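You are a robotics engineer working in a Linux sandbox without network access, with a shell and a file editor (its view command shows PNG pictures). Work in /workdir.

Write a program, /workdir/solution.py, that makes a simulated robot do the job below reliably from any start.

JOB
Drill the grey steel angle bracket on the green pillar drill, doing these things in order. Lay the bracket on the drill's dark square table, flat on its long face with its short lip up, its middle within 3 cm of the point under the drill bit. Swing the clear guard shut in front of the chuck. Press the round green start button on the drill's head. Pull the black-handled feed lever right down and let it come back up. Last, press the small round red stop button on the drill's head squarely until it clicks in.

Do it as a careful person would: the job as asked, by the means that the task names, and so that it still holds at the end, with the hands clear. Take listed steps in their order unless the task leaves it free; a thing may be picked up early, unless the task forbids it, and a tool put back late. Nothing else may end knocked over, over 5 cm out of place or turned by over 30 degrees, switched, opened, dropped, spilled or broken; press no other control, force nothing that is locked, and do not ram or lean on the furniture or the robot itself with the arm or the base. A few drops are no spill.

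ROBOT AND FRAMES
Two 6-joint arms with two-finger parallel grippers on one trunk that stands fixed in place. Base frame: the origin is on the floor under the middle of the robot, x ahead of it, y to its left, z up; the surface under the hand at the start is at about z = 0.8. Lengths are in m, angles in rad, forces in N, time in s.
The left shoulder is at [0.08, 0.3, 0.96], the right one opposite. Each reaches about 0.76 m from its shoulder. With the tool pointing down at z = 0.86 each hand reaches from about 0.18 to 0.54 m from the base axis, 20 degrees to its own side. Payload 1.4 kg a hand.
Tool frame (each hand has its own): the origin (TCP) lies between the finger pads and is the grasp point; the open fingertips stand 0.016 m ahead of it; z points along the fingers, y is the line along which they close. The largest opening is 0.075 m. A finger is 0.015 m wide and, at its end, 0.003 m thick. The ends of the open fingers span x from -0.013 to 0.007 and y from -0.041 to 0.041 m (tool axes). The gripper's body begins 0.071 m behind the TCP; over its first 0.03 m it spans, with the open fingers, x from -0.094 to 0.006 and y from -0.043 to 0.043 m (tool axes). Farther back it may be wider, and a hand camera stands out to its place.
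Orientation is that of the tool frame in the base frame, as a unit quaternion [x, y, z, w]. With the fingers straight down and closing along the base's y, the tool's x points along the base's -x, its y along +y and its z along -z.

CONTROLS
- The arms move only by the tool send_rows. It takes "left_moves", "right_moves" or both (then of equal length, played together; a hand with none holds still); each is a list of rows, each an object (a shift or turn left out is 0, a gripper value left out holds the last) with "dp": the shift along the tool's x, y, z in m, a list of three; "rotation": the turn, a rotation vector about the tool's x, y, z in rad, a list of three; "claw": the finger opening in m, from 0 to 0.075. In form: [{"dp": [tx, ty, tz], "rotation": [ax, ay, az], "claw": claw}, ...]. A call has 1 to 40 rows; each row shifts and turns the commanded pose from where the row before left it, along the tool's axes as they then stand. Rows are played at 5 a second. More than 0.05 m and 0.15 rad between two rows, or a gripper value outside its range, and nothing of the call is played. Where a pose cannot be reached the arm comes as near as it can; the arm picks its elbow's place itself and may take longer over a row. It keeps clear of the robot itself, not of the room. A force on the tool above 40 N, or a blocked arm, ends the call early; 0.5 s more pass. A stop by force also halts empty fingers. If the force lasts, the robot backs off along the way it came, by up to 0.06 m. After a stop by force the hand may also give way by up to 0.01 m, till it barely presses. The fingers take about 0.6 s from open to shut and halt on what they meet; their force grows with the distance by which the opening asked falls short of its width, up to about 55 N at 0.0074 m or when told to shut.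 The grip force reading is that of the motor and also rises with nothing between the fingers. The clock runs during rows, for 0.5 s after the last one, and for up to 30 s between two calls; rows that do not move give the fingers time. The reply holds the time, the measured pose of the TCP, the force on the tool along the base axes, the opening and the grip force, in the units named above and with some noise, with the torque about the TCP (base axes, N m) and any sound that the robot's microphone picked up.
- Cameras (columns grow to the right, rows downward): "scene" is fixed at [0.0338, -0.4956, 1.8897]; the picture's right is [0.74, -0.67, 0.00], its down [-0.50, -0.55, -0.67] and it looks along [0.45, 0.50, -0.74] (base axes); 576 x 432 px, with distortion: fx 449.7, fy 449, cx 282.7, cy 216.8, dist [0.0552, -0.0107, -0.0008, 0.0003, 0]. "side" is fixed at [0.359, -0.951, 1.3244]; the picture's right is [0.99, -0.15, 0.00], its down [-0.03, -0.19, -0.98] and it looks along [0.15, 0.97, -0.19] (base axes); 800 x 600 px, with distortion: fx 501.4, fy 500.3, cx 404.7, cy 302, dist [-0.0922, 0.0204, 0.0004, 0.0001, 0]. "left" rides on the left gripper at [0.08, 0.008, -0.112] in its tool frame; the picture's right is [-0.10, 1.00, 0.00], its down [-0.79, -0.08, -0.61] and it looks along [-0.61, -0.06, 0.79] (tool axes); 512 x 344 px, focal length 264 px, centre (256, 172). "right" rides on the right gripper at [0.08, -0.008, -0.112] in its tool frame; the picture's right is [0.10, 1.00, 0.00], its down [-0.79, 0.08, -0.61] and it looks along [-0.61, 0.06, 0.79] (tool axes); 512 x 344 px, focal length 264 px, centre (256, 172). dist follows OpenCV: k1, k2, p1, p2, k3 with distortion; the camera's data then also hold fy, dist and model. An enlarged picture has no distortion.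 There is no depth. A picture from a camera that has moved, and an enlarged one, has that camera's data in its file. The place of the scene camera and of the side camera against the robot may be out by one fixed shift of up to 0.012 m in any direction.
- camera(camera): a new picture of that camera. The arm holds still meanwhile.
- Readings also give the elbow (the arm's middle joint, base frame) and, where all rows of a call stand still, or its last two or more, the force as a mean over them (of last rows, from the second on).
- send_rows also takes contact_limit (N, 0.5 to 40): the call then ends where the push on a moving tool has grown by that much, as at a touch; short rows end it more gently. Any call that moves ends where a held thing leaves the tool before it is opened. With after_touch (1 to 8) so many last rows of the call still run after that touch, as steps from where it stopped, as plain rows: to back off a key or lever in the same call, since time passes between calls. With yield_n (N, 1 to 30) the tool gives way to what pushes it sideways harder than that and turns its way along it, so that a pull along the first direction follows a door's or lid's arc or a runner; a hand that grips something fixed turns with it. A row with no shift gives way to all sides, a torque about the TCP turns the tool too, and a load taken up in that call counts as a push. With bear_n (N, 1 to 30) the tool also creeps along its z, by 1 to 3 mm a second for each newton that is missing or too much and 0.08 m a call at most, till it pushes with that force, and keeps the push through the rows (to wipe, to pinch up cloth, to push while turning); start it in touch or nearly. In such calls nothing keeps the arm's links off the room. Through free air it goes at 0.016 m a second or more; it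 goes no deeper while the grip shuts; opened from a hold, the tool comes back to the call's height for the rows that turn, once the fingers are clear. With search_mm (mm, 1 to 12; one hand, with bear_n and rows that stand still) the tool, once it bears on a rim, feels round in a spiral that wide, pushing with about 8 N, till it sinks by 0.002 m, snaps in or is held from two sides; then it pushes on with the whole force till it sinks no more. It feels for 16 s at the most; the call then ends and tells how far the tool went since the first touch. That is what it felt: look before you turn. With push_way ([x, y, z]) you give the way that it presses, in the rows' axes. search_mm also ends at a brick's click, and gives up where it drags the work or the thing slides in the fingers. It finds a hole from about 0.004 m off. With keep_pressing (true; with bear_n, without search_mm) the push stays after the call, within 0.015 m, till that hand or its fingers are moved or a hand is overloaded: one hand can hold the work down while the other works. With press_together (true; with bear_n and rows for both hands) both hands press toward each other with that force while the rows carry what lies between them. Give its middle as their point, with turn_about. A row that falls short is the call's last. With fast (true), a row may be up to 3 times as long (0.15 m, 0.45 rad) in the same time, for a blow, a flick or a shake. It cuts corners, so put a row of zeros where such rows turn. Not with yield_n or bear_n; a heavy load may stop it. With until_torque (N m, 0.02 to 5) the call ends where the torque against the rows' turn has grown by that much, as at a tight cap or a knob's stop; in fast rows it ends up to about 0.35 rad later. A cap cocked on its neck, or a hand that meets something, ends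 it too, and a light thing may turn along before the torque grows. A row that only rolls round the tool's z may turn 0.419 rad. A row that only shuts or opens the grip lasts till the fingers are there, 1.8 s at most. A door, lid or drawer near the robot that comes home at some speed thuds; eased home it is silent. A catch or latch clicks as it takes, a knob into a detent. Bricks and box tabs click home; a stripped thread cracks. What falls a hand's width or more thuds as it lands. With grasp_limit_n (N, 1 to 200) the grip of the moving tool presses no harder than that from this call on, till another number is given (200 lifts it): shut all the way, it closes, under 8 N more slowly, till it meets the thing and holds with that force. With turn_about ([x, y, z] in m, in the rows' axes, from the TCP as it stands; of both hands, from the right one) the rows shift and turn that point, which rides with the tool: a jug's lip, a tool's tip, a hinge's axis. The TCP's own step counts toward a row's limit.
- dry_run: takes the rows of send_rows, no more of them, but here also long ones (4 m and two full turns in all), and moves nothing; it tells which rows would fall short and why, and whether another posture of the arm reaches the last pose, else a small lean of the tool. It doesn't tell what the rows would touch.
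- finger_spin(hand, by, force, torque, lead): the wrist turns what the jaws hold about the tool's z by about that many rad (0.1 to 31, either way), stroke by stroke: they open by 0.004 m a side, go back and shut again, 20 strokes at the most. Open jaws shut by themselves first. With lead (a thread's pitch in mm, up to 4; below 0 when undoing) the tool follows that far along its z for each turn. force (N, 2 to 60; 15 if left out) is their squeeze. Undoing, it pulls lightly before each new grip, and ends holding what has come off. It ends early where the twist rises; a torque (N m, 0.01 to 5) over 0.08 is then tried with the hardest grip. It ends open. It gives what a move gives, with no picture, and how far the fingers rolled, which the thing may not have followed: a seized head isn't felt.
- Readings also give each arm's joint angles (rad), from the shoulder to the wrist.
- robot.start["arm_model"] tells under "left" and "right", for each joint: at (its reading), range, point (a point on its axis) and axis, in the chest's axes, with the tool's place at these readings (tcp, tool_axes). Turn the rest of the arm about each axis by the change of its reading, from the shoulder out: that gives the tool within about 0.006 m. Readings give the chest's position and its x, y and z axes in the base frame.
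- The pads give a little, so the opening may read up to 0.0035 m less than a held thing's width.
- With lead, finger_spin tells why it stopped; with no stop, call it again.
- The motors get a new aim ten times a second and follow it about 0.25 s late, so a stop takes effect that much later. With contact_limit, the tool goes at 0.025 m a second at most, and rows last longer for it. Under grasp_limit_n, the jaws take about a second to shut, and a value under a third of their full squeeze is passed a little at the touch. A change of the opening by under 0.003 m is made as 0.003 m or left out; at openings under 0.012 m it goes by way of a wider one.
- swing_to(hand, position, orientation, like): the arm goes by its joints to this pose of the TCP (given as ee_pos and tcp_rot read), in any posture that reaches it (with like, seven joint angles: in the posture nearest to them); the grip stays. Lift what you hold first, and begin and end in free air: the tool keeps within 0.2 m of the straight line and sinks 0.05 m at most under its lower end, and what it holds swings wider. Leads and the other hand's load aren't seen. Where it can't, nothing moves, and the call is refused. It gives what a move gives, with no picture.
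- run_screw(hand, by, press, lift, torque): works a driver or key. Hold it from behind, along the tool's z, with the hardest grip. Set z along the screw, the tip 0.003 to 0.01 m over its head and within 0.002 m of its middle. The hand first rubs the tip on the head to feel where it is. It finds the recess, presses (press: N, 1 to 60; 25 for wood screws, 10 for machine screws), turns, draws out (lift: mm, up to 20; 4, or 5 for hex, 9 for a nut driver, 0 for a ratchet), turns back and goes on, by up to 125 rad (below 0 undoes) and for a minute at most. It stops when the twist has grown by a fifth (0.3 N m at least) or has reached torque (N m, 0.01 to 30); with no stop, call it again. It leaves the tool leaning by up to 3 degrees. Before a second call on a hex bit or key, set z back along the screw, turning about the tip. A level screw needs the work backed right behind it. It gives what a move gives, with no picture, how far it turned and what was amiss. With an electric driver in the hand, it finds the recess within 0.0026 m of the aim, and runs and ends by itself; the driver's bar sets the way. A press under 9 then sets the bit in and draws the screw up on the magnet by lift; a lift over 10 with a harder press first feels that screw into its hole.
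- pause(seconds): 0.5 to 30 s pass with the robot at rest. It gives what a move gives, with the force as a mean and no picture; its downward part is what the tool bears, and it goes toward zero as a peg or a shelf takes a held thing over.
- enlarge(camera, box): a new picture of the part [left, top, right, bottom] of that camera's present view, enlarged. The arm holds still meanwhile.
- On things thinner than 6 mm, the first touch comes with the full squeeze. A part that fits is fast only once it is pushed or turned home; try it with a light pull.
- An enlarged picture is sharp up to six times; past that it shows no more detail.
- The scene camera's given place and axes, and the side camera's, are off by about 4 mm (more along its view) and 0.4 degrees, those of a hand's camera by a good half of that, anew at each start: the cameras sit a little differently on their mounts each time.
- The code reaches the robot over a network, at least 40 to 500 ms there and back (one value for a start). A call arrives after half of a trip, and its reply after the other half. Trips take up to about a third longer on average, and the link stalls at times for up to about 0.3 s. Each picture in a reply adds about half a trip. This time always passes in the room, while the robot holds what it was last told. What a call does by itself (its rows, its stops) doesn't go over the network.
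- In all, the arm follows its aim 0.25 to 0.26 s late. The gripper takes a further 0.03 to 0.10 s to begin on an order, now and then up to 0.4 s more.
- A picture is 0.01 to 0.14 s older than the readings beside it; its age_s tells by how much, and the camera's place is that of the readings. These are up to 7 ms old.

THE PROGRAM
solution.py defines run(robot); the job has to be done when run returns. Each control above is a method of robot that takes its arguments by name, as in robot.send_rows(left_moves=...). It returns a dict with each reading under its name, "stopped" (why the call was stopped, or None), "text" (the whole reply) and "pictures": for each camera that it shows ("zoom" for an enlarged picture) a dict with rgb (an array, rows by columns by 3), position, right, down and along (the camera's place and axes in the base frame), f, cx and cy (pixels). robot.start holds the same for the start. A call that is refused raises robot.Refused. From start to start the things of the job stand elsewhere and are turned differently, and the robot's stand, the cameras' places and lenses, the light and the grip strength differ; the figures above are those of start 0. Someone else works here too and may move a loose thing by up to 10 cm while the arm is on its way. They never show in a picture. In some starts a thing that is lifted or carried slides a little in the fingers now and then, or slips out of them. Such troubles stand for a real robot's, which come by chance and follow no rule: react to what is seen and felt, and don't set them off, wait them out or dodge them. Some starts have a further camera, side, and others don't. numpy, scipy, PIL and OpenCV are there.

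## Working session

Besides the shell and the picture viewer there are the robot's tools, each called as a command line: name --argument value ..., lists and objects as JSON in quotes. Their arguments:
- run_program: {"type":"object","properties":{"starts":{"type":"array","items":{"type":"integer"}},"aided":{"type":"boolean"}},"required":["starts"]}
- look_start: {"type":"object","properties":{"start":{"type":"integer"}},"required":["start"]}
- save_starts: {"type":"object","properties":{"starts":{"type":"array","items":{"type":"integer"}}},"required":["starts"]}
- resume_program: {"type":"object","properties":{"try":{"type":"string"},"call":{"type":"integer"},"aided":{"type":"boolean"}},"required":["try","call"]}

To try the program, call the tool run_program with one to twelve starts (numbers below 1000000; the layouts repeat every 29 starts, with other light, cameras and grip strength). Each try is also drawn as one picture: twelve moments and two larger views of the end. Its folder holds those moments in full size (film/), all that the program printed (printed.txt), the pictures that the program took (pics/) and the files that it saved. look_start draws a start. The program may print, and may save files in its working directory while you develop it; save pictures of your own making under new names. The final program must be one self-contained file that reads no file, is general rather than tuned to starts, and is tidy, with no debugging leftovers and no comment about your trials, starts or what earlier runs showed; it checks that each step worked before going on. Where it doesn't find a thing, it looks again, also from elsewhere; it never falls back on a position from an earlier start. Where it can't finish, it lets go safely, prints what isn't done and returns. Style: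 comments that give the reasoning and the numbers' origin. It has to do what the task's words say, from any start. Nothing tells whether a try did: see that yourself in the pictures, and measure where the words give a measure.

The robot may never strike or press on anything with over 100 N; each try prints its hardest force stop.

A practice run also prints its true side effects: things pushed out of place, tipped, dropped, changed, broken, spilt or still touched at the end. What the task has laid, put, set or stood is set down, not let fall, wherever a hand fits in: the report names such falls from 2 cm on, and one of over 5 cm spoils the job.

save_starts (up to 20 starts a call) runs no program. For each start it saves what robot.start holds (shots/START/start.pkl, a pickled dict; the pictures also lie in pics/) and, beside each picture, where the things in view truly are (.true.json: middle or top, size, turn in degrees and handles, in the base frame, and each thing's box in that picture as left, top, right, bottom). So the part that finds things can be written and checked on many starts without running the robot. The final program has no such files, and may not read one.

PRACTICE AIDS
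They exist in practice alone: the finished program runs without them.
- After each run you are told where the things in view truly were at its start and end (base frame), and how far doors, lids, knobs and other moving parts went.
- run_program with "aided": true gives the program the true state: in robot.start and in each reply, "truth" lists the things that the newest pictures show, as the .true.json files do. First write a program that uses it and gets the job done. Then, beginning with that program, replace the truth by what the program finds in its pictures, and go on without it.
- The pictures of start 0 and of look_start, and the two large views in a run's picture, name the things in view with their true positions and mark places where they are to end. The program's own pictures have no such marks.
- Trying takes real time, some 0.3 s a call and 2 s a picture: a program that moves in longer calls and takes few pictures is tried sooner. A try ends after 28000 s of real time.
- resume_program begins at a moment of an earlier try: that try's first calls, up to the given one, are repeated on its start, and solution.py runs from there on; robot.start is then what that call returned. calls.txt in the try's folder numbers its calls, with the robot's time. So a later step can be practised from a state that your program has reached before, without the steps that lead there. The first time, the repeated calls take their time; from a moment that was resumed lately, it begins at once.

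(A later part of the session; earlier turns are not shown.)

run_program --starts '[51000,51001,51002,51003,51004,51005,51006,51007,51008,51009,51010,51011]'

```text
start 51000: the program ran to its end; ended at 383 s after 196 calls; force stops 0; side effects: none; picture: runs/053_start51000/film.png
truly, at the start (base frame, m): engine bracket middle [0.609, -0.273, 0.815], turned 90.0 degrees; drill table top [0.7, 0.0, 0.92], turned -90.0 degrees; chuck guard middle [0.683, 0.117, 1.076], turned to 90.0 degrees (shut 0.0, open 100.0); pillar drill start button middle [0.626, 0.028, 1.25], slid to -0.0 (shut 0.0, open 0.004); drill feed lever middle [0.641, -0.089, 1.305], turned to -0.0 degrees (shut 0.0, open 100.0); pillar drill stop button middle [0.626, -0.028, 1.25], slid to -0.0 (shut 0.0, open 0.004); hand tools drawer middle [0.653, -0.2, 0.659], slid to 0.0 (shut 0.0, open 0.359); wire wheel start button middle [0.631, -0.61, 0.86], slid to -0.0 (shut 0.0, open 0.004); pressed parts bin middle [0.72, 0.57, 0.84], turned -90.0 degrees; wire wheel stop button middle [0.631, -0.665, 0.86], slid to -0.0 (shut 0.0, open 0.004)
truly, at the end (base frame, m): engine bracket middle [0.693, -0.002, 0.935], turned 90.0 degrees; drill table top [0.7, 0.0, 0.92], turned -90.0 degrees; chuck guard middle [0.664, 0.014, 1.076], turned to 0.0 degrees (shut 0.0, open 100.0); pillar drill start button middle [0.626, 0.028, 1.25], slid to -0.0 (shut 0.0, open 0.004); drill feed lever middle [0.641, -0.089, 1.305], turned to -0.0 degrees (shut 0.0, open 100.0); pillar drill stop button middle [0.626, -0.028, 1.25], slid to -0.0 (shut 0.0, open 0.004); wire wheel start button middle [0.631, -0.61, 0.86], slid to -0.0 (shut 0.0, open 0.004)
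truly, parts that move: chuck guard turns from 0 (shut) to 100 (open) degrees: 90 at the start, 0 to 90 on the way, 0 at the end; pillar drill start button slides from 0 (shut) to 4 (open) mm: -0 at the start, -0 to 4 on the way, -0 at the end; drill feed lever turns from 0 (shut) to 100 (open) degrees: -0 at the start, -0 to 80.1 on the way, -0 at the end; pillar drill stop button slides from 0 (shut) to 4 (open) mm: -0 at the start, -0 to 4 on the way, -0 at the end; hand tools drawer slides from 0 (shut) to 359 (open) mm: 0 at the start, 0 to 0 on the way, 0 at the end; wire wheel start button slides from 0 (shut) to 4 (open) mm: -0 at the start, -0 to -0 on the way, -0 at the end; wire wheel stop button slides from 0 (shut) to 4 (open) mm: -0 at the start, -0 to -0 on the way, -0 at the end; drill chuck turns from 0 (shut) to 360 (open) degrees: 0 at the start, 0 to 377369 on the way, 377369 at the end
Trying again: the fingers missed the lip
The bracket is drilled and the drill is stopped.

start 51001: the program ran to its end; ended at 316 s after 188 calls; force stops 0; side effects: none; picture: runs/053_start51001/film.png
truly, at the start (base frame, m): engine bracket middle [0.64, -0.236, 0.815], turned 90.0 degrees; drill table top [0.7, 0.0, 0.92], turned -90.0 degrees; chuck guard middle [0.683, 0.117, 1.076], turned to 90.0 degrees (shut 0.0, open 100.0); pillar drill start button middle [0.626, 0.028, 1.25], slid to -0.0 (shut 0.0, open 0.004); drill feed lever middle [0.641, -0.089, 1.305], turned to -0.0 degrees (shut 0.0, open 100.0); pillar drill stop button middle [0.626, -0.028, 1.25], slid to -0.0 (shut 0.0, open 0.004); hand tools drawer middle [0.653, -0.2, 0.659], slid to 0.0 (shut 0.0, open 0.359); pressed parts bin middle [0.72, 0.57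, 0.84], turned -90.0 degrees
truly, at the end (base frame, m): engine bracket middle [0.693, -0.001, 0.935], turned 89.0 degrees; drill table top [0.7, 0.0, 0.92], turned -90.0 degrees; chuck guard middle [0.664, 0.014, 1.076], turned to -0.0 degrees (shut 0.0, open 100.0); pillar drill start button middle [0.626, 0.028, 1.25], slid to -0.0 (shut 0.0, open 0.004); drill feed lever middle [0.641, -0.089, 1.305], turned to -0.0 degrees (shut 0.0, open 100.0); pillar drill stop button middle [0.626, -0.028, 1.25], slid to -0.0 (shut 0.0, open 0.004)
truly, parts that move: chuck guard turns from 0 (shut) to 100 (open) degrees: 90 at the start, -0 to 90 on the way, -0 at the end; pillar drill start button slides from 0 (shut) to 4 (open) mm: -0 at the start, -0 to 4 on the way, -0 at the end; drill feed lever turns from 0 (shut) to 100 (open) degrees: -0 at the start, -0 to 80.1 on the way, -0 at the end; pillar drill stop button slides from 0 (shut) to 4 (open) mm: -0 at the start, -0 to 4 on the way, -0 at the end; hand tools drawer slides from 0 (shut) to 359 (open) mm: 0 at the start, 0 to 0 on the way, 0 at the end; drill chuck turns from 0 (shut) to 360 (open) degrees: 0 at the start, 0 to 318282 on the way, 318282 at the end; drill quill slides from 0 (shut) to 80 (open) mm: -0 at the start, -0 to 64.1 on the way, -0 at the end; wire wheel start button slides from 0 (shut) to 4 (open) mm: -0 at the start, -0 to -0 on the way, -0 at the end
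The bracket is drilled and the drill is stopped.

start 51002: the program ran to its end; ended at 283 s after 173 calls; force stops 0; side effects: none; picture: runs/053_start51002/film.png
truly, at the start (base frame, m): engine bracket middle [0.659, -0.322, 0.815], turned 90.0 degrees; drill table top [0.65, -0.05, 0.92], turned -90.0 degrees; chuck guard middle [0.633, 0.067, 1.076], turned to 90.0 degrees (shut 0.0, open 100.0); pillar drill start button middle [0.576, -0.022, 1.25], slid to -0.0 (shut 0.0, open 0.004); drill feed lever middle [0.591, -0.139, 1.305], turned to -0.0 degrees (shut 0.0, open 100.0); pillar drill stop button middle [0.576, -0.078, 1.25], slid to -0.0 (shut 0.0, open 0.004); hand tools drawer middle [0.603, -0.25, 0.659], slid to 0.0 (shut 0.0, open 0.359); pressed parts bin middle [0.67, 0.52, 0.84], turned -90.0 degrees; drill chuck middle [0.65, -0.05, 1.069], turned to 0.0 degrees (shut 0.0, open 360.0); wire wheel start button middle [0.581, -0.66, 0.86], slid to -0.0 (shut 0.0, open 0.004); drill quill middle [0.65, -0.05, 1.143], slid to -0.0 (shut 0.0, open 0.08)
truly, at the end (base frame, m): engine bracket middle [0.642, -0.046, 0.935], turned 91.0 degrees; drill table top [0.65, -0.05, 0.92], turned -90.0 degrees; chuck guard middle [0.614, -0.036, 1.076], turned to 0.0 degrees (shut 0.0, open 100.0); pillar drill start button middle [0.576, -0.022, 1.25], slid to -0.0 (shut 0.0, open 0.004); drill feed lever middle [0.591, -0.139, 1.305], turned to -0.0 degrees (shut 0.0, open 100.0); pillar drill stop button middle [0.576, -0.078, 1.25], slid to -0.0 (shut 0.0, open 0.004); wire wheel start button middle [0.581, -0.66, 0.86], slid to -0.0 (shut 0.0, open 0.004); pressed parts bin middle [0.67, 0.52, 0.84], turned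 -90.0 degrees
truly, parts that move: chuck guard turns from 0 (shut) to 100 (open) degrees: 90 at the start, 0 to 90 on the way, 0 at the end; pillar drill start button slides from 0 (shut) to 4 (open) mm: -0 at the start, -0 to 4 on the way, -0 at the end; drill feed lever turns from 0 (shut) to 100 (open) degrees: -0 at the start, -0 to 80.1 on the way, -0 at the end; pillar drill stop button slides from 0 (shut) to 4 (open) mm: -0 at the start, -0 to 4 on the way, -0 at the end; hand tools drawer slides from 0 (shut) to 359 (open) mm: 0 at the start, 0 to 0 on the way, 0 at the end; drill chuck turns from 0 (shut) to 360 (open) degrees: 0 at the start, 0 to 315505 on the way, 315505 at the end; wire wheel start button slides from 0 (shut) to 4 (open) mm: -0 at the start, -0 to -0 on the way, -0 at the end; drill quill slides from 0 (shut) to 80 (open) mm: -0 at the start, -0 to 64.1 on the way, -0 at the end
The bracket is drilled and the drill is stopped.

start 51003: the program ran to its end; ended at 241 s after 150 calls; force stops 0; side effects: none; picture: runs/053_start51003/film.png
truly, at the start (base frame, m): engine bracket middle [0.481, -0.184, 0.815], turned 90.0 degrees; drill table top [0.7, 0.0, 0.92], turned -90.0 degrees; chuck guard middle [0.683, 0.117, 1.076], turned to 90.0 degrees (shut 0.0, open 100.0); pillar drill start button middle [0.626, 0.028, 1.25], slid to -0.0 (shut 0.0, open 0.004); drill feed lever middle [0.641, -0.089, 1.305], turned to -0.0 degrees (shut 0.0, open 100.0); pillar drill stop button middle [0.626, -0.028, 1.25], slid to -0.0 (shut 0.0, open 0.004); hand tools drawer middle [0.653, -0.2, 0.659], slid to 0.0 (shut 0.0, open 0.359); pressed parts bin middle [0.72, 0.57, 0.84], turned -90.0 degrees
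truly, at the end (base frame, m): engine bracket middle [0.693, 0.0, 0.935], turned 90.0 degrees; drill table top [0.7, 0.0, 0.92], turned -90.0 degrees; chuck guard middle [0.664, 0.014, 1.076], turned to -0.0 degrees (shut 0.0, open 100.0); pillar drill start button middle [0.626, 0.028, 1.25], slid to -0.0 (shut 0.0, open 0.004); drill feed lever middle [0.641, -0.089, 1.305], turned to -0.0 degrees (shut 0.0, open 100.0); pillar drill stop button middle [0.626, -0.028, 1.25], slid to -0.0 (shut 0.0, open 0.004); wire wheel start button middle [0.631, -0.61, 0.86], slid to -0.0 (shut 0.0, open 0.004)
truly, parts that move: chuck guard turns from 0 (shut) to 100 (open) degrees: 90 at the start, -0 to 90 on the way, -0 at the end; pillar drill start button slides from 0 (shut) to 4 (open) mm: -0 at the start, -0 to 4 on the way, -0 at the end; drill feed lever turns from 0 (shut) to 100 (open) degrees: -0 at the start, -0 to 80.1 on the way, -0 at the end; pillar drill stop button slides from 0 (shut) to 4 (open) mm: -0 at the start, -0 to 4 on the way, -0 at the end; hand tools drawer slides from 0 (shut) to 359 (open) mm: 0 at the start, 0 to 0 on the way, 0 at the end; drill chuck turns from 0 (shut) to 360 (open) degrees: 0 at the start, 0 to 310080 on the way, 310080 at the end; drill quill slides from 0 (shut) to 80 (open) mm: -0 at the start, -0 to 64.1 on the way, -0 at the end; wire wheel start button slides from 0 (shut) to 4 (open) mm: -0 at the start, -0 to -0 on the way, -0 at the end
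The bracket is drilled and the drill is stopped.

start 51004: the program ran to its end; ended at 401 s after 236 calls; force stops 0; side effects: none; picture: runs/053_start51004/film.png
truly, at the start (base frame, m): engine bracket middle [0.748, -0.179, 0.815], turned 90.0 degrees; drill table top [0.65, 0.05, 0.92], turned -90.0 degrees; chuck guard middle [0.633, 0.167, 1.076], turned to 90.0 degrees (shut 0.0, open 100.0); pillar drill start button middle [0.576, 0.078, 1.25], slid to -0.0 (shut 0.0, open 0.004); drill feed lever middle [0.591, -0.039, 1.305], turned to -0.0 degrees (shut 0.0, open 100.0); pillar drill stop button middle [0.576, 0.022, 1.25], slid to -0.0 (shut 0.0, open 0.004); wire wheel start button middle [0.581, -0.56, 0.86], slid to -0.0 (shut 0.0, open 0.004); hand tools drawer middle [0.603, -0.15, 0.659], slid to 0.0 (shut 0.0, open 0.359); drill chuck middle [0.65, 0.05, 1.069], turned to 0.0 degrees (shut 0.0, open 360.0); pressed parts bin middle [0.67, 0.62, 0.84], turned -90.0 degrees; drill quill middle [0.65, 0.05, 1.143], slid to -0.0 (shut 0.0, open 0.08)
truly, at the end (base frame, m): engine bracket middle [0.641, 0.051, 0.935], turned 91.0 degrees; drill table top [0.65, 0.05, 0.92], turned -90.0 degrees; chuck guard middle [0.614, 0.064, 1.076], turned to -0.0 degrees (shut 0.0, open 100.0); pillar drill start button middle [0.576, 0.078, 1.25], slid to -0.0 (shut 0.0, open 0.004); drill feed lever middle [0.591, -0.039, 1.305], turned to -0.0 degrees (shut 0.0, open 100.0); pillar drill stop button middle [0.576, 0.022, 1.25], slid to -0.0 (shut 0.0, open 0.004); wire wheel start button middle [0.581, -0.56, 0.86], slid to -0.0 (shut 0.0, open 0.004)
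truly, parts that move: chuck guard turns from 0 (shut) to 100 (open) degrees: 90 at the start, -0 to 90 on the way, -0 at the end; pillar drill start button slides from 0 (shut) to 4 (open) mm: -0 at the start, -0 to 4 on the way, -0 at the end; drill feed lever turns from 0 (shut) to 100 (open) degrees: -0 at the start, -0 to 80.1 on the way, -0 at the end; pillar drill stop button slides from 0 (shut) to 4 (open) mm: -0 at the start, -0 to 4 on the way, -0 at the end; wire wheel start button slides from 0 (shut) to 4 (open) mm: -0 at the start, -0 to -0 on the way, -0 at the end; hand tools drawer slides from 0 (shut) to 359 (open) mm: 0 at the start, 0 to 0 on the way, 0 at the end; drill chuck turns from 0 (shut) to 360 (open) degrees: 0 at the start, 0 to 378733 on the way, 378733 at the end; drill quill slides from 0 (shut) to 80 (open) mm: -0 at the start, -0 to 64.1 on the way, -0 at the end
The bracket is drilled and the drill is stopped.

start 51005: the program ran to its end; ended at 368 s after 191 calls; force stops 0; side effects: none; picture: runs/053_start51005/film.png
truly, at the start (base frame, m): engine bracket middle [0.591, -0.226, 0.815], turned 90.0 degrees; drill table top [0.7, 0.0, 0.92], turned -90.0 degrees; chuck guard middle [0.683, 0.117, 1.076], turned to 90.0 degrees (shut 0.0, open 100.0); pillar drill start button middle [0.626, 0.028, 1.25], slid to -0.0 (shut 0.0, open 0.004); drill feed lever middle [0.641, -0.089, 1.305], turned to -0.0 degrees (shut 0.0, open 100.0); pillar drill stop button middle [0.626, -0.028, 1.25], slid to -0.0 (shut 0.0, open 0.004); hand tools drawer middle [0.653, -0.2, 0.659], slid to 0.0 (shut 0.0, open 0.359); pressed parts bin middle [0.72, 0.57, 0.84], turned -90.0 degrees
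truly, at the end (base frame, m): engine bracket middle [0.693, -0.003, 0.935], turned 90.0 degrees; drill table top [0.7, 0.0, 0.92], turned -90.0 degrees; chuck guard middle [0.664, 0.014, 1.076], turned to 0.0 degrees (shut 0.0, open 100.0); pillar drill start button middle [0.626, 0.028, 1.25], slid to -0.0 (shut 0.0, open 0.004); drill feed lever middle [0.641, -0.089, 1.305], turned to -0.0 degrees (shut 0.0, open 100.0); pillar drill stop button middle [0.626, -0.028, 1.25], slid to -0.0 (shut 0.0, open 0.004); wire wheel start button middle [0.631, -0.61, 0.86], slid to -0.0 (shut 0.0, open 0.004)
truly, parts that move: chuck guard turns from 0 (shut) to 100 (open) degrees: 90 at the start, 0 to 90 on the way, 0 at the end; pillar drill start button slides from 0 (shut) to 4 (open) mm: -0 at the start, -0 to 4 on the way, -0 at the end; drill feed lever turns from 0 (shut) to 100 (open) degrees: -0 at the start, -0 to 80.1 on the way, -0 at the end; pillar drill stop button slides from 0 (shut) to 4 (open) mm: -0 at the start, -0 to 4 on the way, -0 at the end; hand tools drawer slides from 0 (shut) to 359 (open) mm: 0 at the start, 0 to 0 on the way, 0 at the end; drill chuck turns from 0 (shut) to 360 (open) degrees: 0 at the start, 0 to 379134 on the way, 379134 at the end; drill quill slides from 0 (shut) to 80 (open) mm: -0 at the start, -0 to 64.1 on the way, -0 at the end; wire wheel start button slides from 0 (shut) to 4 (open) mm: -0 at the start, -0 to -0 on the way, -0 at the end
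Trying again: the fingers missed the lip
The bracket is drilled and the drill is stopped.

start 51006: the program ran to its end; ended at 343 s after 228 calls; force stops 1, the hardest at 40 N; side effects: none; picture: runs/053_start51006/film.png
truly, at the start (base frame, m): engine bracket middle [0.509, -0.165, 0.815], turned 90.0 degrees; drill table top [0.65, 0.0, 0.92], turned -90.0 degrees; chuck guard middle [0.633, 0.117, 1.076], turned to 90.0 degrees (shut 0.0, open 100.0); pillar drill start button middle [0.576, 0.028, 1.25], slid to -0.0 (shut 0.0, open 0.004); drill feed lever middle [0.591, -0.089, 1.305], turned to -0.0 degrees (shut 0.0, open 100.0); pillar drill stop button middle [0.576, -0.028, 1.25], slid to -0.0 (shut 0.0, open 0.004); hand tools drawer middle [0.603, -0.2, 0.659], slid to 0.0 (shut 0.0, open 0.359); wire wheel start button middle [0.581, -0.61, 0.86], slid to -0.0 (shut 0.0, open 0.004); pressed parts bin middle [0.67, 0.57, 0.84], turned -90.0 degrees; wire wheel stop button middle [0.581, -0.665, 0.86], slid to -0.0 (shut 0.0, open 0.004); drill chuck middle [0.65, 0.0, 1.069], turned to 0.0 degrees (shut 0.0, open 360.0)
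truly, at the end (base frame, m): engine bracket middle [0.65, 0.0, 0.935], turned 95.0 degrees; drill table top [0.65, 0.0, 0.92], turned -90.0 degrees; chuck guard middle [0.614, 0.014, 1.076], turned to 0.0 degrees (shut 0.0, open 100.0); pillar drill start button middle [0.576, 0.028, 1.25], slid to -0.0 (shut 0.0, open 0.004); drill feed lever middle [0.591, -0.089, 1.305], turned to -0.0 degrees (shut 0.0, open 100.0); pillar drill stop button middle [0.576, -0.028, 1.25], slid to -0.0 (shut 0.0, open 0.004); wire wheel start button middle [0.581, -0.61, 0.86], slid to -0.0 (shut 0.0, open 0.004); wire wheel stop button middle [0.581, -0.665, 0.86], slid to -0.0 (shut 0.0, open 0.004)
truly, parts that move: chuck guard turns from 0 (shut) to 100 (open) degrees: 90 at the start, 0 to 90 on the way, 0 at the end; pillar drill start button slides from 0 (shut) to 4 (open) mm: -0 at the start, -0 to 4 on the way, -0 at the end; drill feed lever turns from 0 (shut) to 100 (open) degrees: -0 at the start, -0 to 83.9 on the way, -0 at the end; pillar drill stop button slides from 0 (shut) to 4 (open) mm: -0 at the start, -0 to 3.7 on the way, -0 at the end; hand tools drawer slides from 0 (shut) to 359 (open) mm: 0 at the start, 0 to 0 on the way, 0 at the end; wire wheel start button slides from 0 (shut) to 4 (open) mm: -0 at the start, -0 to -0 on the way, -0 at the end; wire wheel stop button slides from 0 (shut) to 4 (open) mm: -0 at the start, -0 to -0 on the way, -0 at the end; drill chuck turns from 0 (shut) to 360 (open) degrees: 0 at the start, 0 to 544532 on the way, 544532 at the end
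Trying again: the lever did not come right down
The bracket is drilled and the drill is stopped.

start 51007: the program ran to its end; ended at 298 s after 180 calls; force stops 0; side effects: none; picture: runs/053_start51007/film.png
truly, at the start (base frame, m): engine bracket middle [0.61, -0.201, 0.815], turned 90.0 degrees; drill table top [0.7, 0.05, 0.92], turned -90.0 degrees; chuck guard middle [0.683, 0.167, 1.076], turned to 90.0 degrees (shut 0.0, open 100.0); pillar drill start button middle [0.626, 0.078, 1.25], slid to -0.0 (shut 0.0, open 0.004); drill feed lever middle [0.641, -0.039, 1.305], turned to -0.0 degrees (shut 0.0, open 100.0); pillar drill stop button middle [0.626, 0.022, 1.25], slid to -0.0 (shut 0.0, open 0.004); hand tools drawer middle [0.653, -0.15, 0.659], slid to 0.0 (shut 0.0, open 0.359); drill chuck middle [0.7, 0.05, 1.069], turned to 0.0 degrees (shut 0.0, open 360.0)
truly, at the end (base frame, m): engine bracket middle [0.69, 0.051, 0.935], turned 90.0 degrees; drill table top [0.7, 0.05, 0.92], turned -90.0 degrees; chuck guard middle [0.664, 0.064, 1.076], turned to -0.0 degrees (shut 0.0, open 100.0); pillar drill start button middle [0.626, 0.078, 1.25], slid to -0.0 (shut 0.0, open 0.004); drill feed lever middle [0.641, -0.039, 1.305], turned to -0.0 degrees (shut 0.0, open 100.0); pillar drill stop button middle [0.626, 0.022, 1.25], slid to -0.0 (shut 0.0, open 0.004); wire wheel start button middle [0.631, -0.56, 0.86], slid to -0.0 (shut 0.0, open 0.004); wire wheel stop button middle [0.631, -0.615, 0.86], slid to -0.0 (shut 0.0, open 0.004)
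truly, parts that move: chuck guard turns from 0 (shut) to 100 (open) degrees: 90 at the start, -0 to 90 on the way, -0 at the end; pillar drill start button slides from 0 (shut) to 4 (open) mm: -0 at the start, -0 to 4 on the way, -0 at the end; drill feed lever turns from 0 (shut) to 100 (open) degrees: -0 at the start, -0 to 80.1 on the way, -0 at the end; pillar drill stop button slides from 0 (shut) to 4 (open) mm: -0 at the start, -0 to 4 on the way, -0 at the end; hand tools drawer slides from 0 (shut) to 359 (open) mm: 0 at the start, 0 to 0 on the way, 0 at the end; drill chuck turns from 0 (shut) to 360 (open) degrees: 0 at the start, 0 to 307239 on the way, 307239 at the end; drill quill slides from 0 (shut) to 80 (open) mm: -0 at the start, -0 to 64.1 on the way, -0 at the end; wire wheel start button slides from 0 (shut) to 4 (open) mm: -0 at the start, -0 to -0 on the way, -0 at the end
The bracket is drilled and the drill is stopped.

start 51008: the program ran to its end; ended at 292 s after 179 calls; force stops 0; side effects: none; picture: runs/053_start51008/film.png
truly, at the start (base frame, m): engine bracket middle [0.561, -0.136, 0.815], turned 90.0 degrees; drill table top [0.65, 0.05, 0.92], turned -90.0 degrees; chuck guard middle [0.633, 0.167, 1.076], turned to 90.0 degrees (shut 0.0, open 100.0); pillar drill start button middle [0.576, 0.078, 1.25], slid to -0.0 (shut 0.0, open 0.004); drill feed lever middle [0.591, -0.039, 1.305], turned to -0.0 degrees (shut 0.0, open 100.0); pillar drill stop button middle [0.576, 0.022, 1.25], slid to -0.0 (shut 0.0, open 0.004); wire wheel start button middle [0.581, -0.56, 0.86], slid to -0.0 (shut 0.0, open 0.004); hand tools drawer middle [0.603, -0.15, 0.659], slid to 0.0 (shut 0.0, open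 0.359); drill chuck middle [0.65, 0.05, 1.069], turned to 0.0 degrees (shut 0.0, open 360.0); pressed parts bin middle [0.67, 0.62, 0.84], turned -90.0 degrees; drill quill middle [0.65, 0.05, 1.143], slid to -0.0 (shut 0.0, open 0.08)
truly, at the end (base frame, m): engine bracket middle [0.641, 0.054, 0.935], turned 90.0 degrees; drill table top [0.65, 0.05, 0.92], turned -90.0 degrees; chuck guard middle [0.614, 0.064, 1.076], turned to 0.0 degrees (shut 0.0, open 100.0); pillar drill start button middle [0.576, 0.078, 1.25], slid to -0.0 (shut 0.0, open 0.004); drill feed lever middle [0.591, -0.039, 1.305], turned to -0.0 degrees (shut 0.0, open 100.0); pillar drill stop button middle [0.576, 0.022, 1.25], slid to -0.0 (shut 0.0, open 0.004); wire wheel start button middle [0.581, -0.56, 0.86], slid to -0.0 (shut 0.0, open 0.004); wire wheel stop button middle [0.581, -0.615, 0.86], slid to -0.0 (shut 0.0, open 0.004)
truly, parts that move: chuck guard turns from 0 (shut) to 100 (open) degrees: 90 at the start, 0 to 90 on the way, 0 at the end; pillar drill start button slides from 0 (shut) to 4 (open) mm: -0 at the start, -0 to 4 on the way, -0 at the end; drill feed lever turns from 0 (shut) to 100 (open) degrees: -0 at the start, -0 to 80.1 on the way, -0 at the end; pillar drill stop button slides from 0 (shut) to 4 (open) mm: -0 at the start, -0 to 4 on the way, -0 at the end; wire wheel start button slides from 0 (shut) to 4 (open) mm: -0 at the start, -0 to -0 on the way, -0 at the end; hand tools drawer slides from 0 (shut) to 359 (open) mm: 0 at the start, 0 to 0 on the way, 0 at the end; drill chuck turns from 0 (shut) to 360 (open) degrees: 0 at the start, 0 to 334662 on the way, 334662 at the end; drill quill slides from 0 (shut) to 80 (open) mm: -0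 at the start, -0 to 64.1 on the way, -0 at the end
The bracket is drilled and the drill is stopped.

start 51009: the program ran to its end; ended at 274 s after 175 calls; force stops 0; side effects: none; picture: runs/053_start51009/film.png
truly, at the start (base frame, m): engine bracket middle [0.588, -0.267, 0.815], turned 90.0 degrees; drill table top [0.65, 0.0, 0.92], turned -90.0 degrees; chuck guard middle [0.633, 0.117, 1.076], turned to 90.0 degrees (shut 0.0, open 100.0); pillar drill start button middle [0.576, 0.028, 1.25], slid to -0.0 (shut 0.0, open 0.004); drill feed lever middle [0.591, -0.089, 1.305], turned to -0.0 degrees (shut 0.0, open 100.0); pillar drill stop button middle [0.576, -0.028, 1.25], slid to -0.0 (shut 0.0, open 0.004); hand tools drawer middle [0.603, -0.2, 0.659], slid to 0.0 (shut 0.0, open 0.359); pressed parts bin middle [0.67, 0.57, 0.84], turned -90.0 degrees; drill chuck middle [0.65, 0.0, 1.069], turned to 0.0 degrees (shut 0.0, open 360.0)
truly, at the end (base frame, m): engine bracket middle [0.642, 0.004, 0.935], turned 90.0 degrees; drill table top [0.65, 0.0, 0.92], turned -90.0 degrees; chuck guard middle [0.614, 0.014, 1.076], turned to 0.0 degrees (shut 0.0, open 100.0); pillar drill start button middle [0.576, 0.028, 1.25], slid to -0.0 (shut 0.0, open 0.004); drill feed lever middle [0.591, -0.089, 1.305], turned to -0.0 degrees (shut 0.0, open 100.0); pillar drill stop button middle [0.576, -0.028, 1.25], slid to -0.0 (shut 0.0, open 0.004); wire wheel start button middle [0.581, -0.61, 0.86], slid to -0.0 (shut 0.0, open 0.004); wire wheel stop button middle [0.581, -0.665, 0.86], slid to -0.0 (shut 0.0, open 0.004)
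truly, parts that move: chuck guard turns from 0 (shut) to 100 (open) degrees: 90 at the start, 0 to 90 on the way, 0 at the end; pillar drill start button slides from 0 (shut) to 4 (open) mm: -0 at the start, -0 to 4 on the way, -0 at the end; drill feed lever turns from 0 (shut) to 100 (open) degrees: -0 at the start, -0 to 80.1 on the way, -0 at the end; pillar drill stop button slides from 0 (shut) to 4 (open) mm: -0 at the start, -0 to 4 on the way, -0 at the end; hand tools drawer slides from 0 (shut) to 359 (open) mm: 0 at the start, 0 to 0 on the way, 0 at the end; drill chuck turns from 0 (shut) to 360 (open) degrees: 0 at the start, 0 to 310003 on the way, 310003 at the end; drill quill slides from 0 (shut) to 80 (open) mm: -0 at the start, -0 to 64.1 on the way, -0 at the end; wire wheel start button slides from 0 (shut) to 4 (open) mm: -0 at the start, -0 to -0 on the way, -0 at the end
The bracket is drilled and the drill is stopped.

start 51010: the program ran to its end; ended at 81 s after 44 calls; force stops 0; side effects: none; picture: runs/053_start51010/film.png
truly, at the start (base frame, m): engine bracket middle [0.712, 0.03, 0.815], turned 90.0 degrees; drill table top [0.6, 0.2, 0.92], turned -90.0 degrees; chuck guard middle [0.583, 0.317, 1.076], turned to 90.0 degrees (shut 0.0, open 100.0); pillar drill start button middle [0.526, 0.228, 1.25], slid to -0.0 (shut 0.0, open 0.004); drill feed lever middle [0.541, 0.111, 1.305], turned to -0.0 degrees (shut 0.0, open 100.0); pillar drill stop button middle [0.526, 0.172, 1.25], slid to -0.0 (shut 0.0, open 0.004); wire wheel stop button middle [0.531, -0.465, 0.86], slid to -0.0 (shut 0.0, open 0.004); drill chuck middle [0.6, 0.2, 1.069], turned to 0.0 degrees (shut 0.0, open 360.0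); wire brush wheel middle [0.62, -0.58, 0.96], turned to 0.0 degrees (shut 0.0, open 360.0); drill quill middle [0.6, 0.2, 1.143], slid to -0.0 (shut 0.0, open 0.08); hand tools drawer middle [0.553, 0.0, 0.659], slid to 0.0 (shut 0.0, open 0.359)
truly, at the end (base frame, m): engine bracket middle [0.712, 0.03, 0.815], turned 90.0 degrees; drill table top [0.6, 0.2, 0.92], turned -90.0 degrees; chuck guard middle [0.583, 0.317, 1.076], turned to 90.0 degrees (shut 0.0, open 100.0); pillar drill start button middle [0.526, 0.228, 1.25], slid to -0.0 (shut 0.0, open 0.004); drill feed lever middle [0.541, 0.111, 1.305], turned to -0.0 degrees (shut 0.0, open 100.0); pillar drill stop button middle [0.526, 0.172, 1.25], slid to -0.0 (shut 0.0, open 0.004); wire wheel start button middle [0.531, -0.41, 0.86], slid to -0.0 (shut 0.0, open 0.004); wire wheel stop button middle [0.531, -0.465, 0.86], slid to -0.0 (shut 0.0, open 0.004); drill chuck middle [0.6, 0.2, 1.069], turned to 0.0 degrees (shut 0.0, open 360.0); drill quill middle [0.6, 0.2, 1.143], slid to -0.0 (shut 0.0, open 0.08); wire brush wheel middle [0.62, -0.58, 0.96], turned to 0.0 degrees (shut 0.0, open 360.0)
truly, parts that move: chuck guard turns from 0 (shut) to 100 (open) degrees: 90 at the start, 90 to 90 on the way, 90 at the end; pillar drill start button slides from 0 (shut) to 4 (open) mm: -0 at the start, -0 to -0 on the way, -0 at the end; drill feed lever turns from 0 (shut) to 100 (open) degrees: -0 at the start, -0 to -0 on the way, -0 at the end; pillar drill stop button slides from 0 (shut) to 4 (open) mm: -0 at the start, -0 to -0 on the way, -0 at the end; wire wheel stop button slides from 0 (shut) to 4 (open) mm: -0 at the start, -0 to -0 on the way, -0 at the end; drill chuck turns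 from 0 (shut) to 360 (open) degrees: 0 at the start, 0 to 0 on the way, 0 at the end; wire brush wheel turns from 0 (shut) to 360 (open) degrees: 0 at the start, 0 to 0 on the way, 0 at the end; drill quill slides from 0 (shut) to 80 (open) mm: -0 at the start, -0 to -0 on the way, -0 at the end
Trying again: the bracket lies where no hand can take or push it
Trying again: the bracket lies where no hand can take or push it
Trying again: the bracket lies where no hand can take or push it
Trying again: the bracket lies where no hand can take or push it
Trying again: the bracket lies where no hand can take or push it
Trying again: the bracket lies where no hand can take or push it
Trying again: the bracket lies where no hand can take or push it
Trying again: the bracket lies where no hand can take or push it
Giving up: the bracket lies where no hand can take or push it
Not done: lay the bracket under the bit; shut the guard; make sure that the bracket is still under the bit; start the drill; pull the feed lever; stop the drill; take the hands away

start 51011: the program ran to its end; ended at 325 s after 157 calls; force stops 0; side effects: none; picture: runs/053_start51011/film.png
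truly, at the start (base frame, m): engine bracket middle [0.699, -0.256, 0.815], turned 90.0 degrees; drill table top [0.65, 0.05, 0.92], turned -90.0 degrees; chuck guard middle [0.633, 0.167, 1.076], turned to 90.0 degrees (shut 0.0, open 100.0); pillar drill start button middle [0.576, 0.078, 1.25], slid to -0.0 (shut 0.0, open 0.004); drill feed lever middle [0.591, -0.039, 1.305], turned to -0.0 degrees (shut 0.0, open 100.0); pillar drill stop button middle [0.576, 0.022, 1.25], slid to -0.0 (shut 0.0, open 0.004); hand tools drawer middle [0.603, -0.15, 0.659], slid to 0.0 (shut 0.0, open 0.359); drill chuck middle [0.65, 0.05, 1.069], turned to 0.0 degrees (shut 0.0, open 360.0); pressed parts bin middle [0.67, 0.62, 0.84], turned -90.0 degrees; drill quill middle [0.65, 0.05, 1.143], slid to -0.0 (shut 0.0, open 0.08)
truly, at the end (base frame, m): engine bracket middle [0.636, 0.059, 0.935], turned 90.0 degrees; drill table top [0.65, 0.05, 0.92], turned -90.0 degrees; chuck guard middle [0.614, 0.064, 1.076], turned to -0.0 degrees (shut 0.0, open 100.0); pillar drill start button middle [0.576, 0.078, 1.25], slid to -0.0 (shut 0.0, open 0.004); drill feed lever middle [0.591, -0.039, 1.305], turned to -0.0 degrees (shut 0.0, open 100.0); pillar drill stop button middle [0.576, 0.022, 1.25], slid to -0.0 (shut 0.0, open 0.004)
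truly, parts that move: chuck guard turns from 0 (shut) to 100 (open) degrees: 90 at the start, -0 to 90 on the way, -0 at the end; pillar drill start button slides from 0 (shut) to 4 (open) mm: -0 at the start, -0 to 4 on the way, -0 at the end; drill feed lever turns from 0 (shut) to 100 (open) degrees: -0 at the start, -0 to 80.1 on the way, -0 at the end; pillar drill stop button slides from 0 (shut) to 4 (open) mm: -0 at the start, -0 to 4 on the way, -0 at the end; hand tools drawer slides from 0 (shut) to 359 (open) mm: 0 at the start, 0 to 0 on the way, 0 at the end; drill chuck turns from 0 (shut) to 360 (open) degrees: 0 at the start, 0 to 415338 on the way, 415338 at the end; drill quill slides from 0 (shut) to 80 (open) mm: -0 at the start, -0 to 64.1 on the way, -0 at the end
The bracket is drilled and the drill is stopped.
```

```bash
cd /workdir && ls runs/053_start51010/pics runs/053_start51006/pics | head -70; ls runs | grep -E "start(28|57|86|2927)$"; cat parts/a_geom.py parts/d_kin.py; cat lib.py
```

```text
runs/053_start51006/pics:
000_left.json
000_left.png
000_right.json
000_right.png
000_scene.json
000_scene.png
000_side.json
000_side.png
009_zoom.json
009_zoom.png
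012_right.json
012_right.png
014_right.json
014_right.png
017_right.json
017_right.png
019_right.json
019_right.png
041_right.json
041_right.png
044_right.json
044_right.png
046_right.json
046_right.png
060_right.json
060_right.png
076_right.json
076_right.png
080_left.json
080_left.png
084_left.json
084_left.png
105_left.json
105_left.png
109_right.json
109_right.png
113_right.json
113_right.png
116_right.json
116_right.png
129_right.json
129_right.png
132_right.json
132_right.png
135_right.json
135_right.png
189_right.json
189_right.png
191_right.json
191_right.png
243_right.json
243_right.png
246_right.json
246_right.png
249_right.json
249_right.png
263_right.json
263_right.png

runs/053_start51010/pics:
000_left.json
000_left.png
000_right.json
000_right.png
000_scene.json
000_scene.png
000_side.json
000_side.png
009_zoom.json
003_start28
015_start28
021_start28
022_start28
023_start28
030_start57
030_start86
031_start28
031_start57
032_start28
032_start86
033_start86
034_start86
035_start86
038_start57
039_start86
041_start86
042_start86
043_start86
046_start2927
import copy
import itertools

import cv2
import numpy as np
from scipy.spatial.transform import Rotation

HANDS = ("right", "left")
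X, Y, Z = np.eye(3)


class Trouble(Exception):
    """A step could not be done."""


# ---------------------------------------------------------------- geometry

def turn(vector):
    return cv2.Rodrigues(np.array(vector, float))[0]


def about(axis, degrees):
    return turn(axis * np.radians(degrees))


def frame(place=(0, 0, 0), axes=np.eye(3)):
    pose = np.eye(4)
    pose[:3, :3], pose[:3, 3] = axes, place
    return pose


def nudge(twist):
    """The pose made of a rotation vector and a shift."""
    return frame(twist[3:], turn(twist[:3]))


def twist_of(pose):
    return np.r_[Rotation.from_matrix(pose[:3, :3]).as_rotvec(), pose[:3, 3]]


def inverse(pose):
    return frame(-pose[:3, 3] @ pose[:3, :3], pose[:3, :3].T)


def apply(pose, points):
    return np.asarray(points, float) @ pose[:3, :3].T + pose[:3, 3]


def shifted(pose, by):
    return frame(by) @ pose


def backed(pose, by):
    """A tool pose drawn back along its fingers."""
    return pose @ frame(-by * Z)


def blend(a, b, share):
    """The pose that share of the straight way from a to b."""
    return a @ nudge(share * twist_of(inverse(a) @ b))


def flat(x, y, z, yaw):
    return frame((x, y, z), about(Z, yaw))


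def yaw_of(pose):
    return np.degrees(np.arctan2(pose[1, 0], pose[0, 0]))


def aim(yaw, pitch, roll=0):
    """Tool axes; pitch 0 points the fingers down, pitch 90 ahead."""
    return about(Z, yaw) @ about(Y, 180 - pitch) @ about(Z, roll)


def length(vectors):
    return np.linalg.norm(vectors, axis=-1)


# ---------------------------------------------------------------- the arms' build

# From robot.start["arm_model"]: six joints, each as its offset from the one before and its axis.
SHOULDER = {"left": np.array([.06, .3, .96]), "right": np.array([.06, -.3, .96])}
CHAIN = [((0, 0, 0), Z), ((.02, 0, 0), Y), ((0, 0, .264), Y), ((-.06, 0, .245), Y), ((0, 0, .074), -X), ((0, 0, 0), Z)]
WRIST_TO_TOOL = frame((.044, 0, .1663))
UPPER_ARM, FOREARM, ELBOW_STRAIGHT = .264, .2523, .2402
# The elbow is kept 0.25 rad short of straight, where the arm no longer follows a pose well.
LOWEST = np.array([-2, -1.2, ELBOW_STRAIGHT + .25, -1.53, -1.53, -2.05])
HIGHEST = np.array([2, 1.9, 2.9, 1.53, 1.53, 2.05])
# N m per rad, from the sag under known loads.
STIFFNESS = np.array([80, 80, 80, 10, 10, 10.])


def links(hand, joints):
    """The frames of the six joints and of the tool."""
    poses = [frame(SHOULDER[hand])]
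    for (offset, axis), angle in zip(CHAIN, joints):
        poses.append(poses[-1] @ frame(offset, turn(axis * angle)))
    return poses[1:] + [poses[-1] @ WRIST_TO_TOOL]


def forward(hand, joints):
    return links(hand, joints)[-1]


def joints_for(hand, pose):
    """The joints that give a pose; out of reach, the elbow comes out straight."""
    wrist = (pose @ inverse(WRIST_TO_TOOL))[:3, 3] - SHOULDER[hand]
    heading = np.arctan2(wrist[1], wrist[0])
    axes = turn(-Z * heading) @ pose[:3, :3]
    tilt = (np.arctan2(axes[0, 2], axes[2, 2]) + np.pi / 2) % (2 * np.pi) - np.pi / 2
    out = np.hypot(*wrist[:2]) - .02 - .074 * np.sin(tilt)
    up = wrist[2] - .074 * np.cos(tilt)
    bend = np.arccos(np.clip((out ** 2 + up ** 2 - UPPER_ARM ** 2 - FOREARM ** 2) / (2 * UPPER_ARM * FOREARM), -1, 1))
    shoulder = np.arctan2(out, up) - np.arctan2(FOREARM * np.sin(bend), UPPER_ARM + FOREARM * np.cos(bend))
    elbow = bend + ELBOW_STRAIGHT
    return np.array([heading, shoulder, elbow, tilt - shoulder - elbow,
                     np.arcsin(np.clip(axes[1, 2], -1, 1)), np.arctan2(axes[1, 0], axes[1, 1])])


def jacobian(hand, joints):
    """Rows: the tool's shift and turn (base axes). Columns: the joints."""
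    *poses, tool = links(hand, joints)
    axes = np.array([pose[:3, :3] @ axis for pose, (_, axis) in zip(poses, CHAIN)])
    return np.hstack([np.cross(axes, tool[:3, 3] - np.array(poses)[:, :3, 3]), axes]).T


def room(joints):
    """Radians left to the nearest joint limit."""
    return min((joints - LOWEST).min(), (HIGHEST - joints).min())


def within_reach(joints):
    """Where the elbow would be too straight, shoulder and wrist go along with it, which keeps the height."""
    return np.clip(joints + max(LOWEST[2] - joints[2], 0) * np.array([0, -.49, 1, -.51, 0, 0]), LOWEST, HIGHEST)


def read_pose(reply, hand):
    return frame(reply[hand + "_ee_pos"], Rotation.from_quat(reply[hand + "_tcp_rot"]).as_matrix())

import pickle,sys,glob,json,time
for f in sorted(glob.glob('/workdir/parts/[a-y]_*.py')): exec(compile(open(f).read(),f,'exec'))
from mont import mont
np.set_printoptions(precision=4,suppress=True,linewidth=170)
def truth(s):
    T={}
    for f in glob.glob(f'/workdir/shots/{s}/pics/*.true.json'):
        for t in json.load(open(f))['things']: T[t['name']]=t
    return T
def start(s): return pickle.load(open(f'/workdir/shots/{s}/start.pkl','rb'))
def draw(b,view,things,z=1,gamma=.7):
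    im=cv2.resize((255*(view.rgb/255.)**gamma*(.75+.25*view.free[...,None])).astype(np.uint8),None,fx=z,fy=z,interpolation=cv2.INTER_CUBIC)
    for sh,pose in things:
        P=inverse(b.eye(view))@pose; pts=apply(P,sh.edges(inverse(P)[:3,3],5/view.focal)[0])
        for u in view.pixels(pts[view.shows(pts)]): cv2.circle(im,tuple(np.round((u+.5)*z-.5).astype(int)),1,(255,0,255) if sh is DRILL else (255,255,0),-1 )
    return im
```

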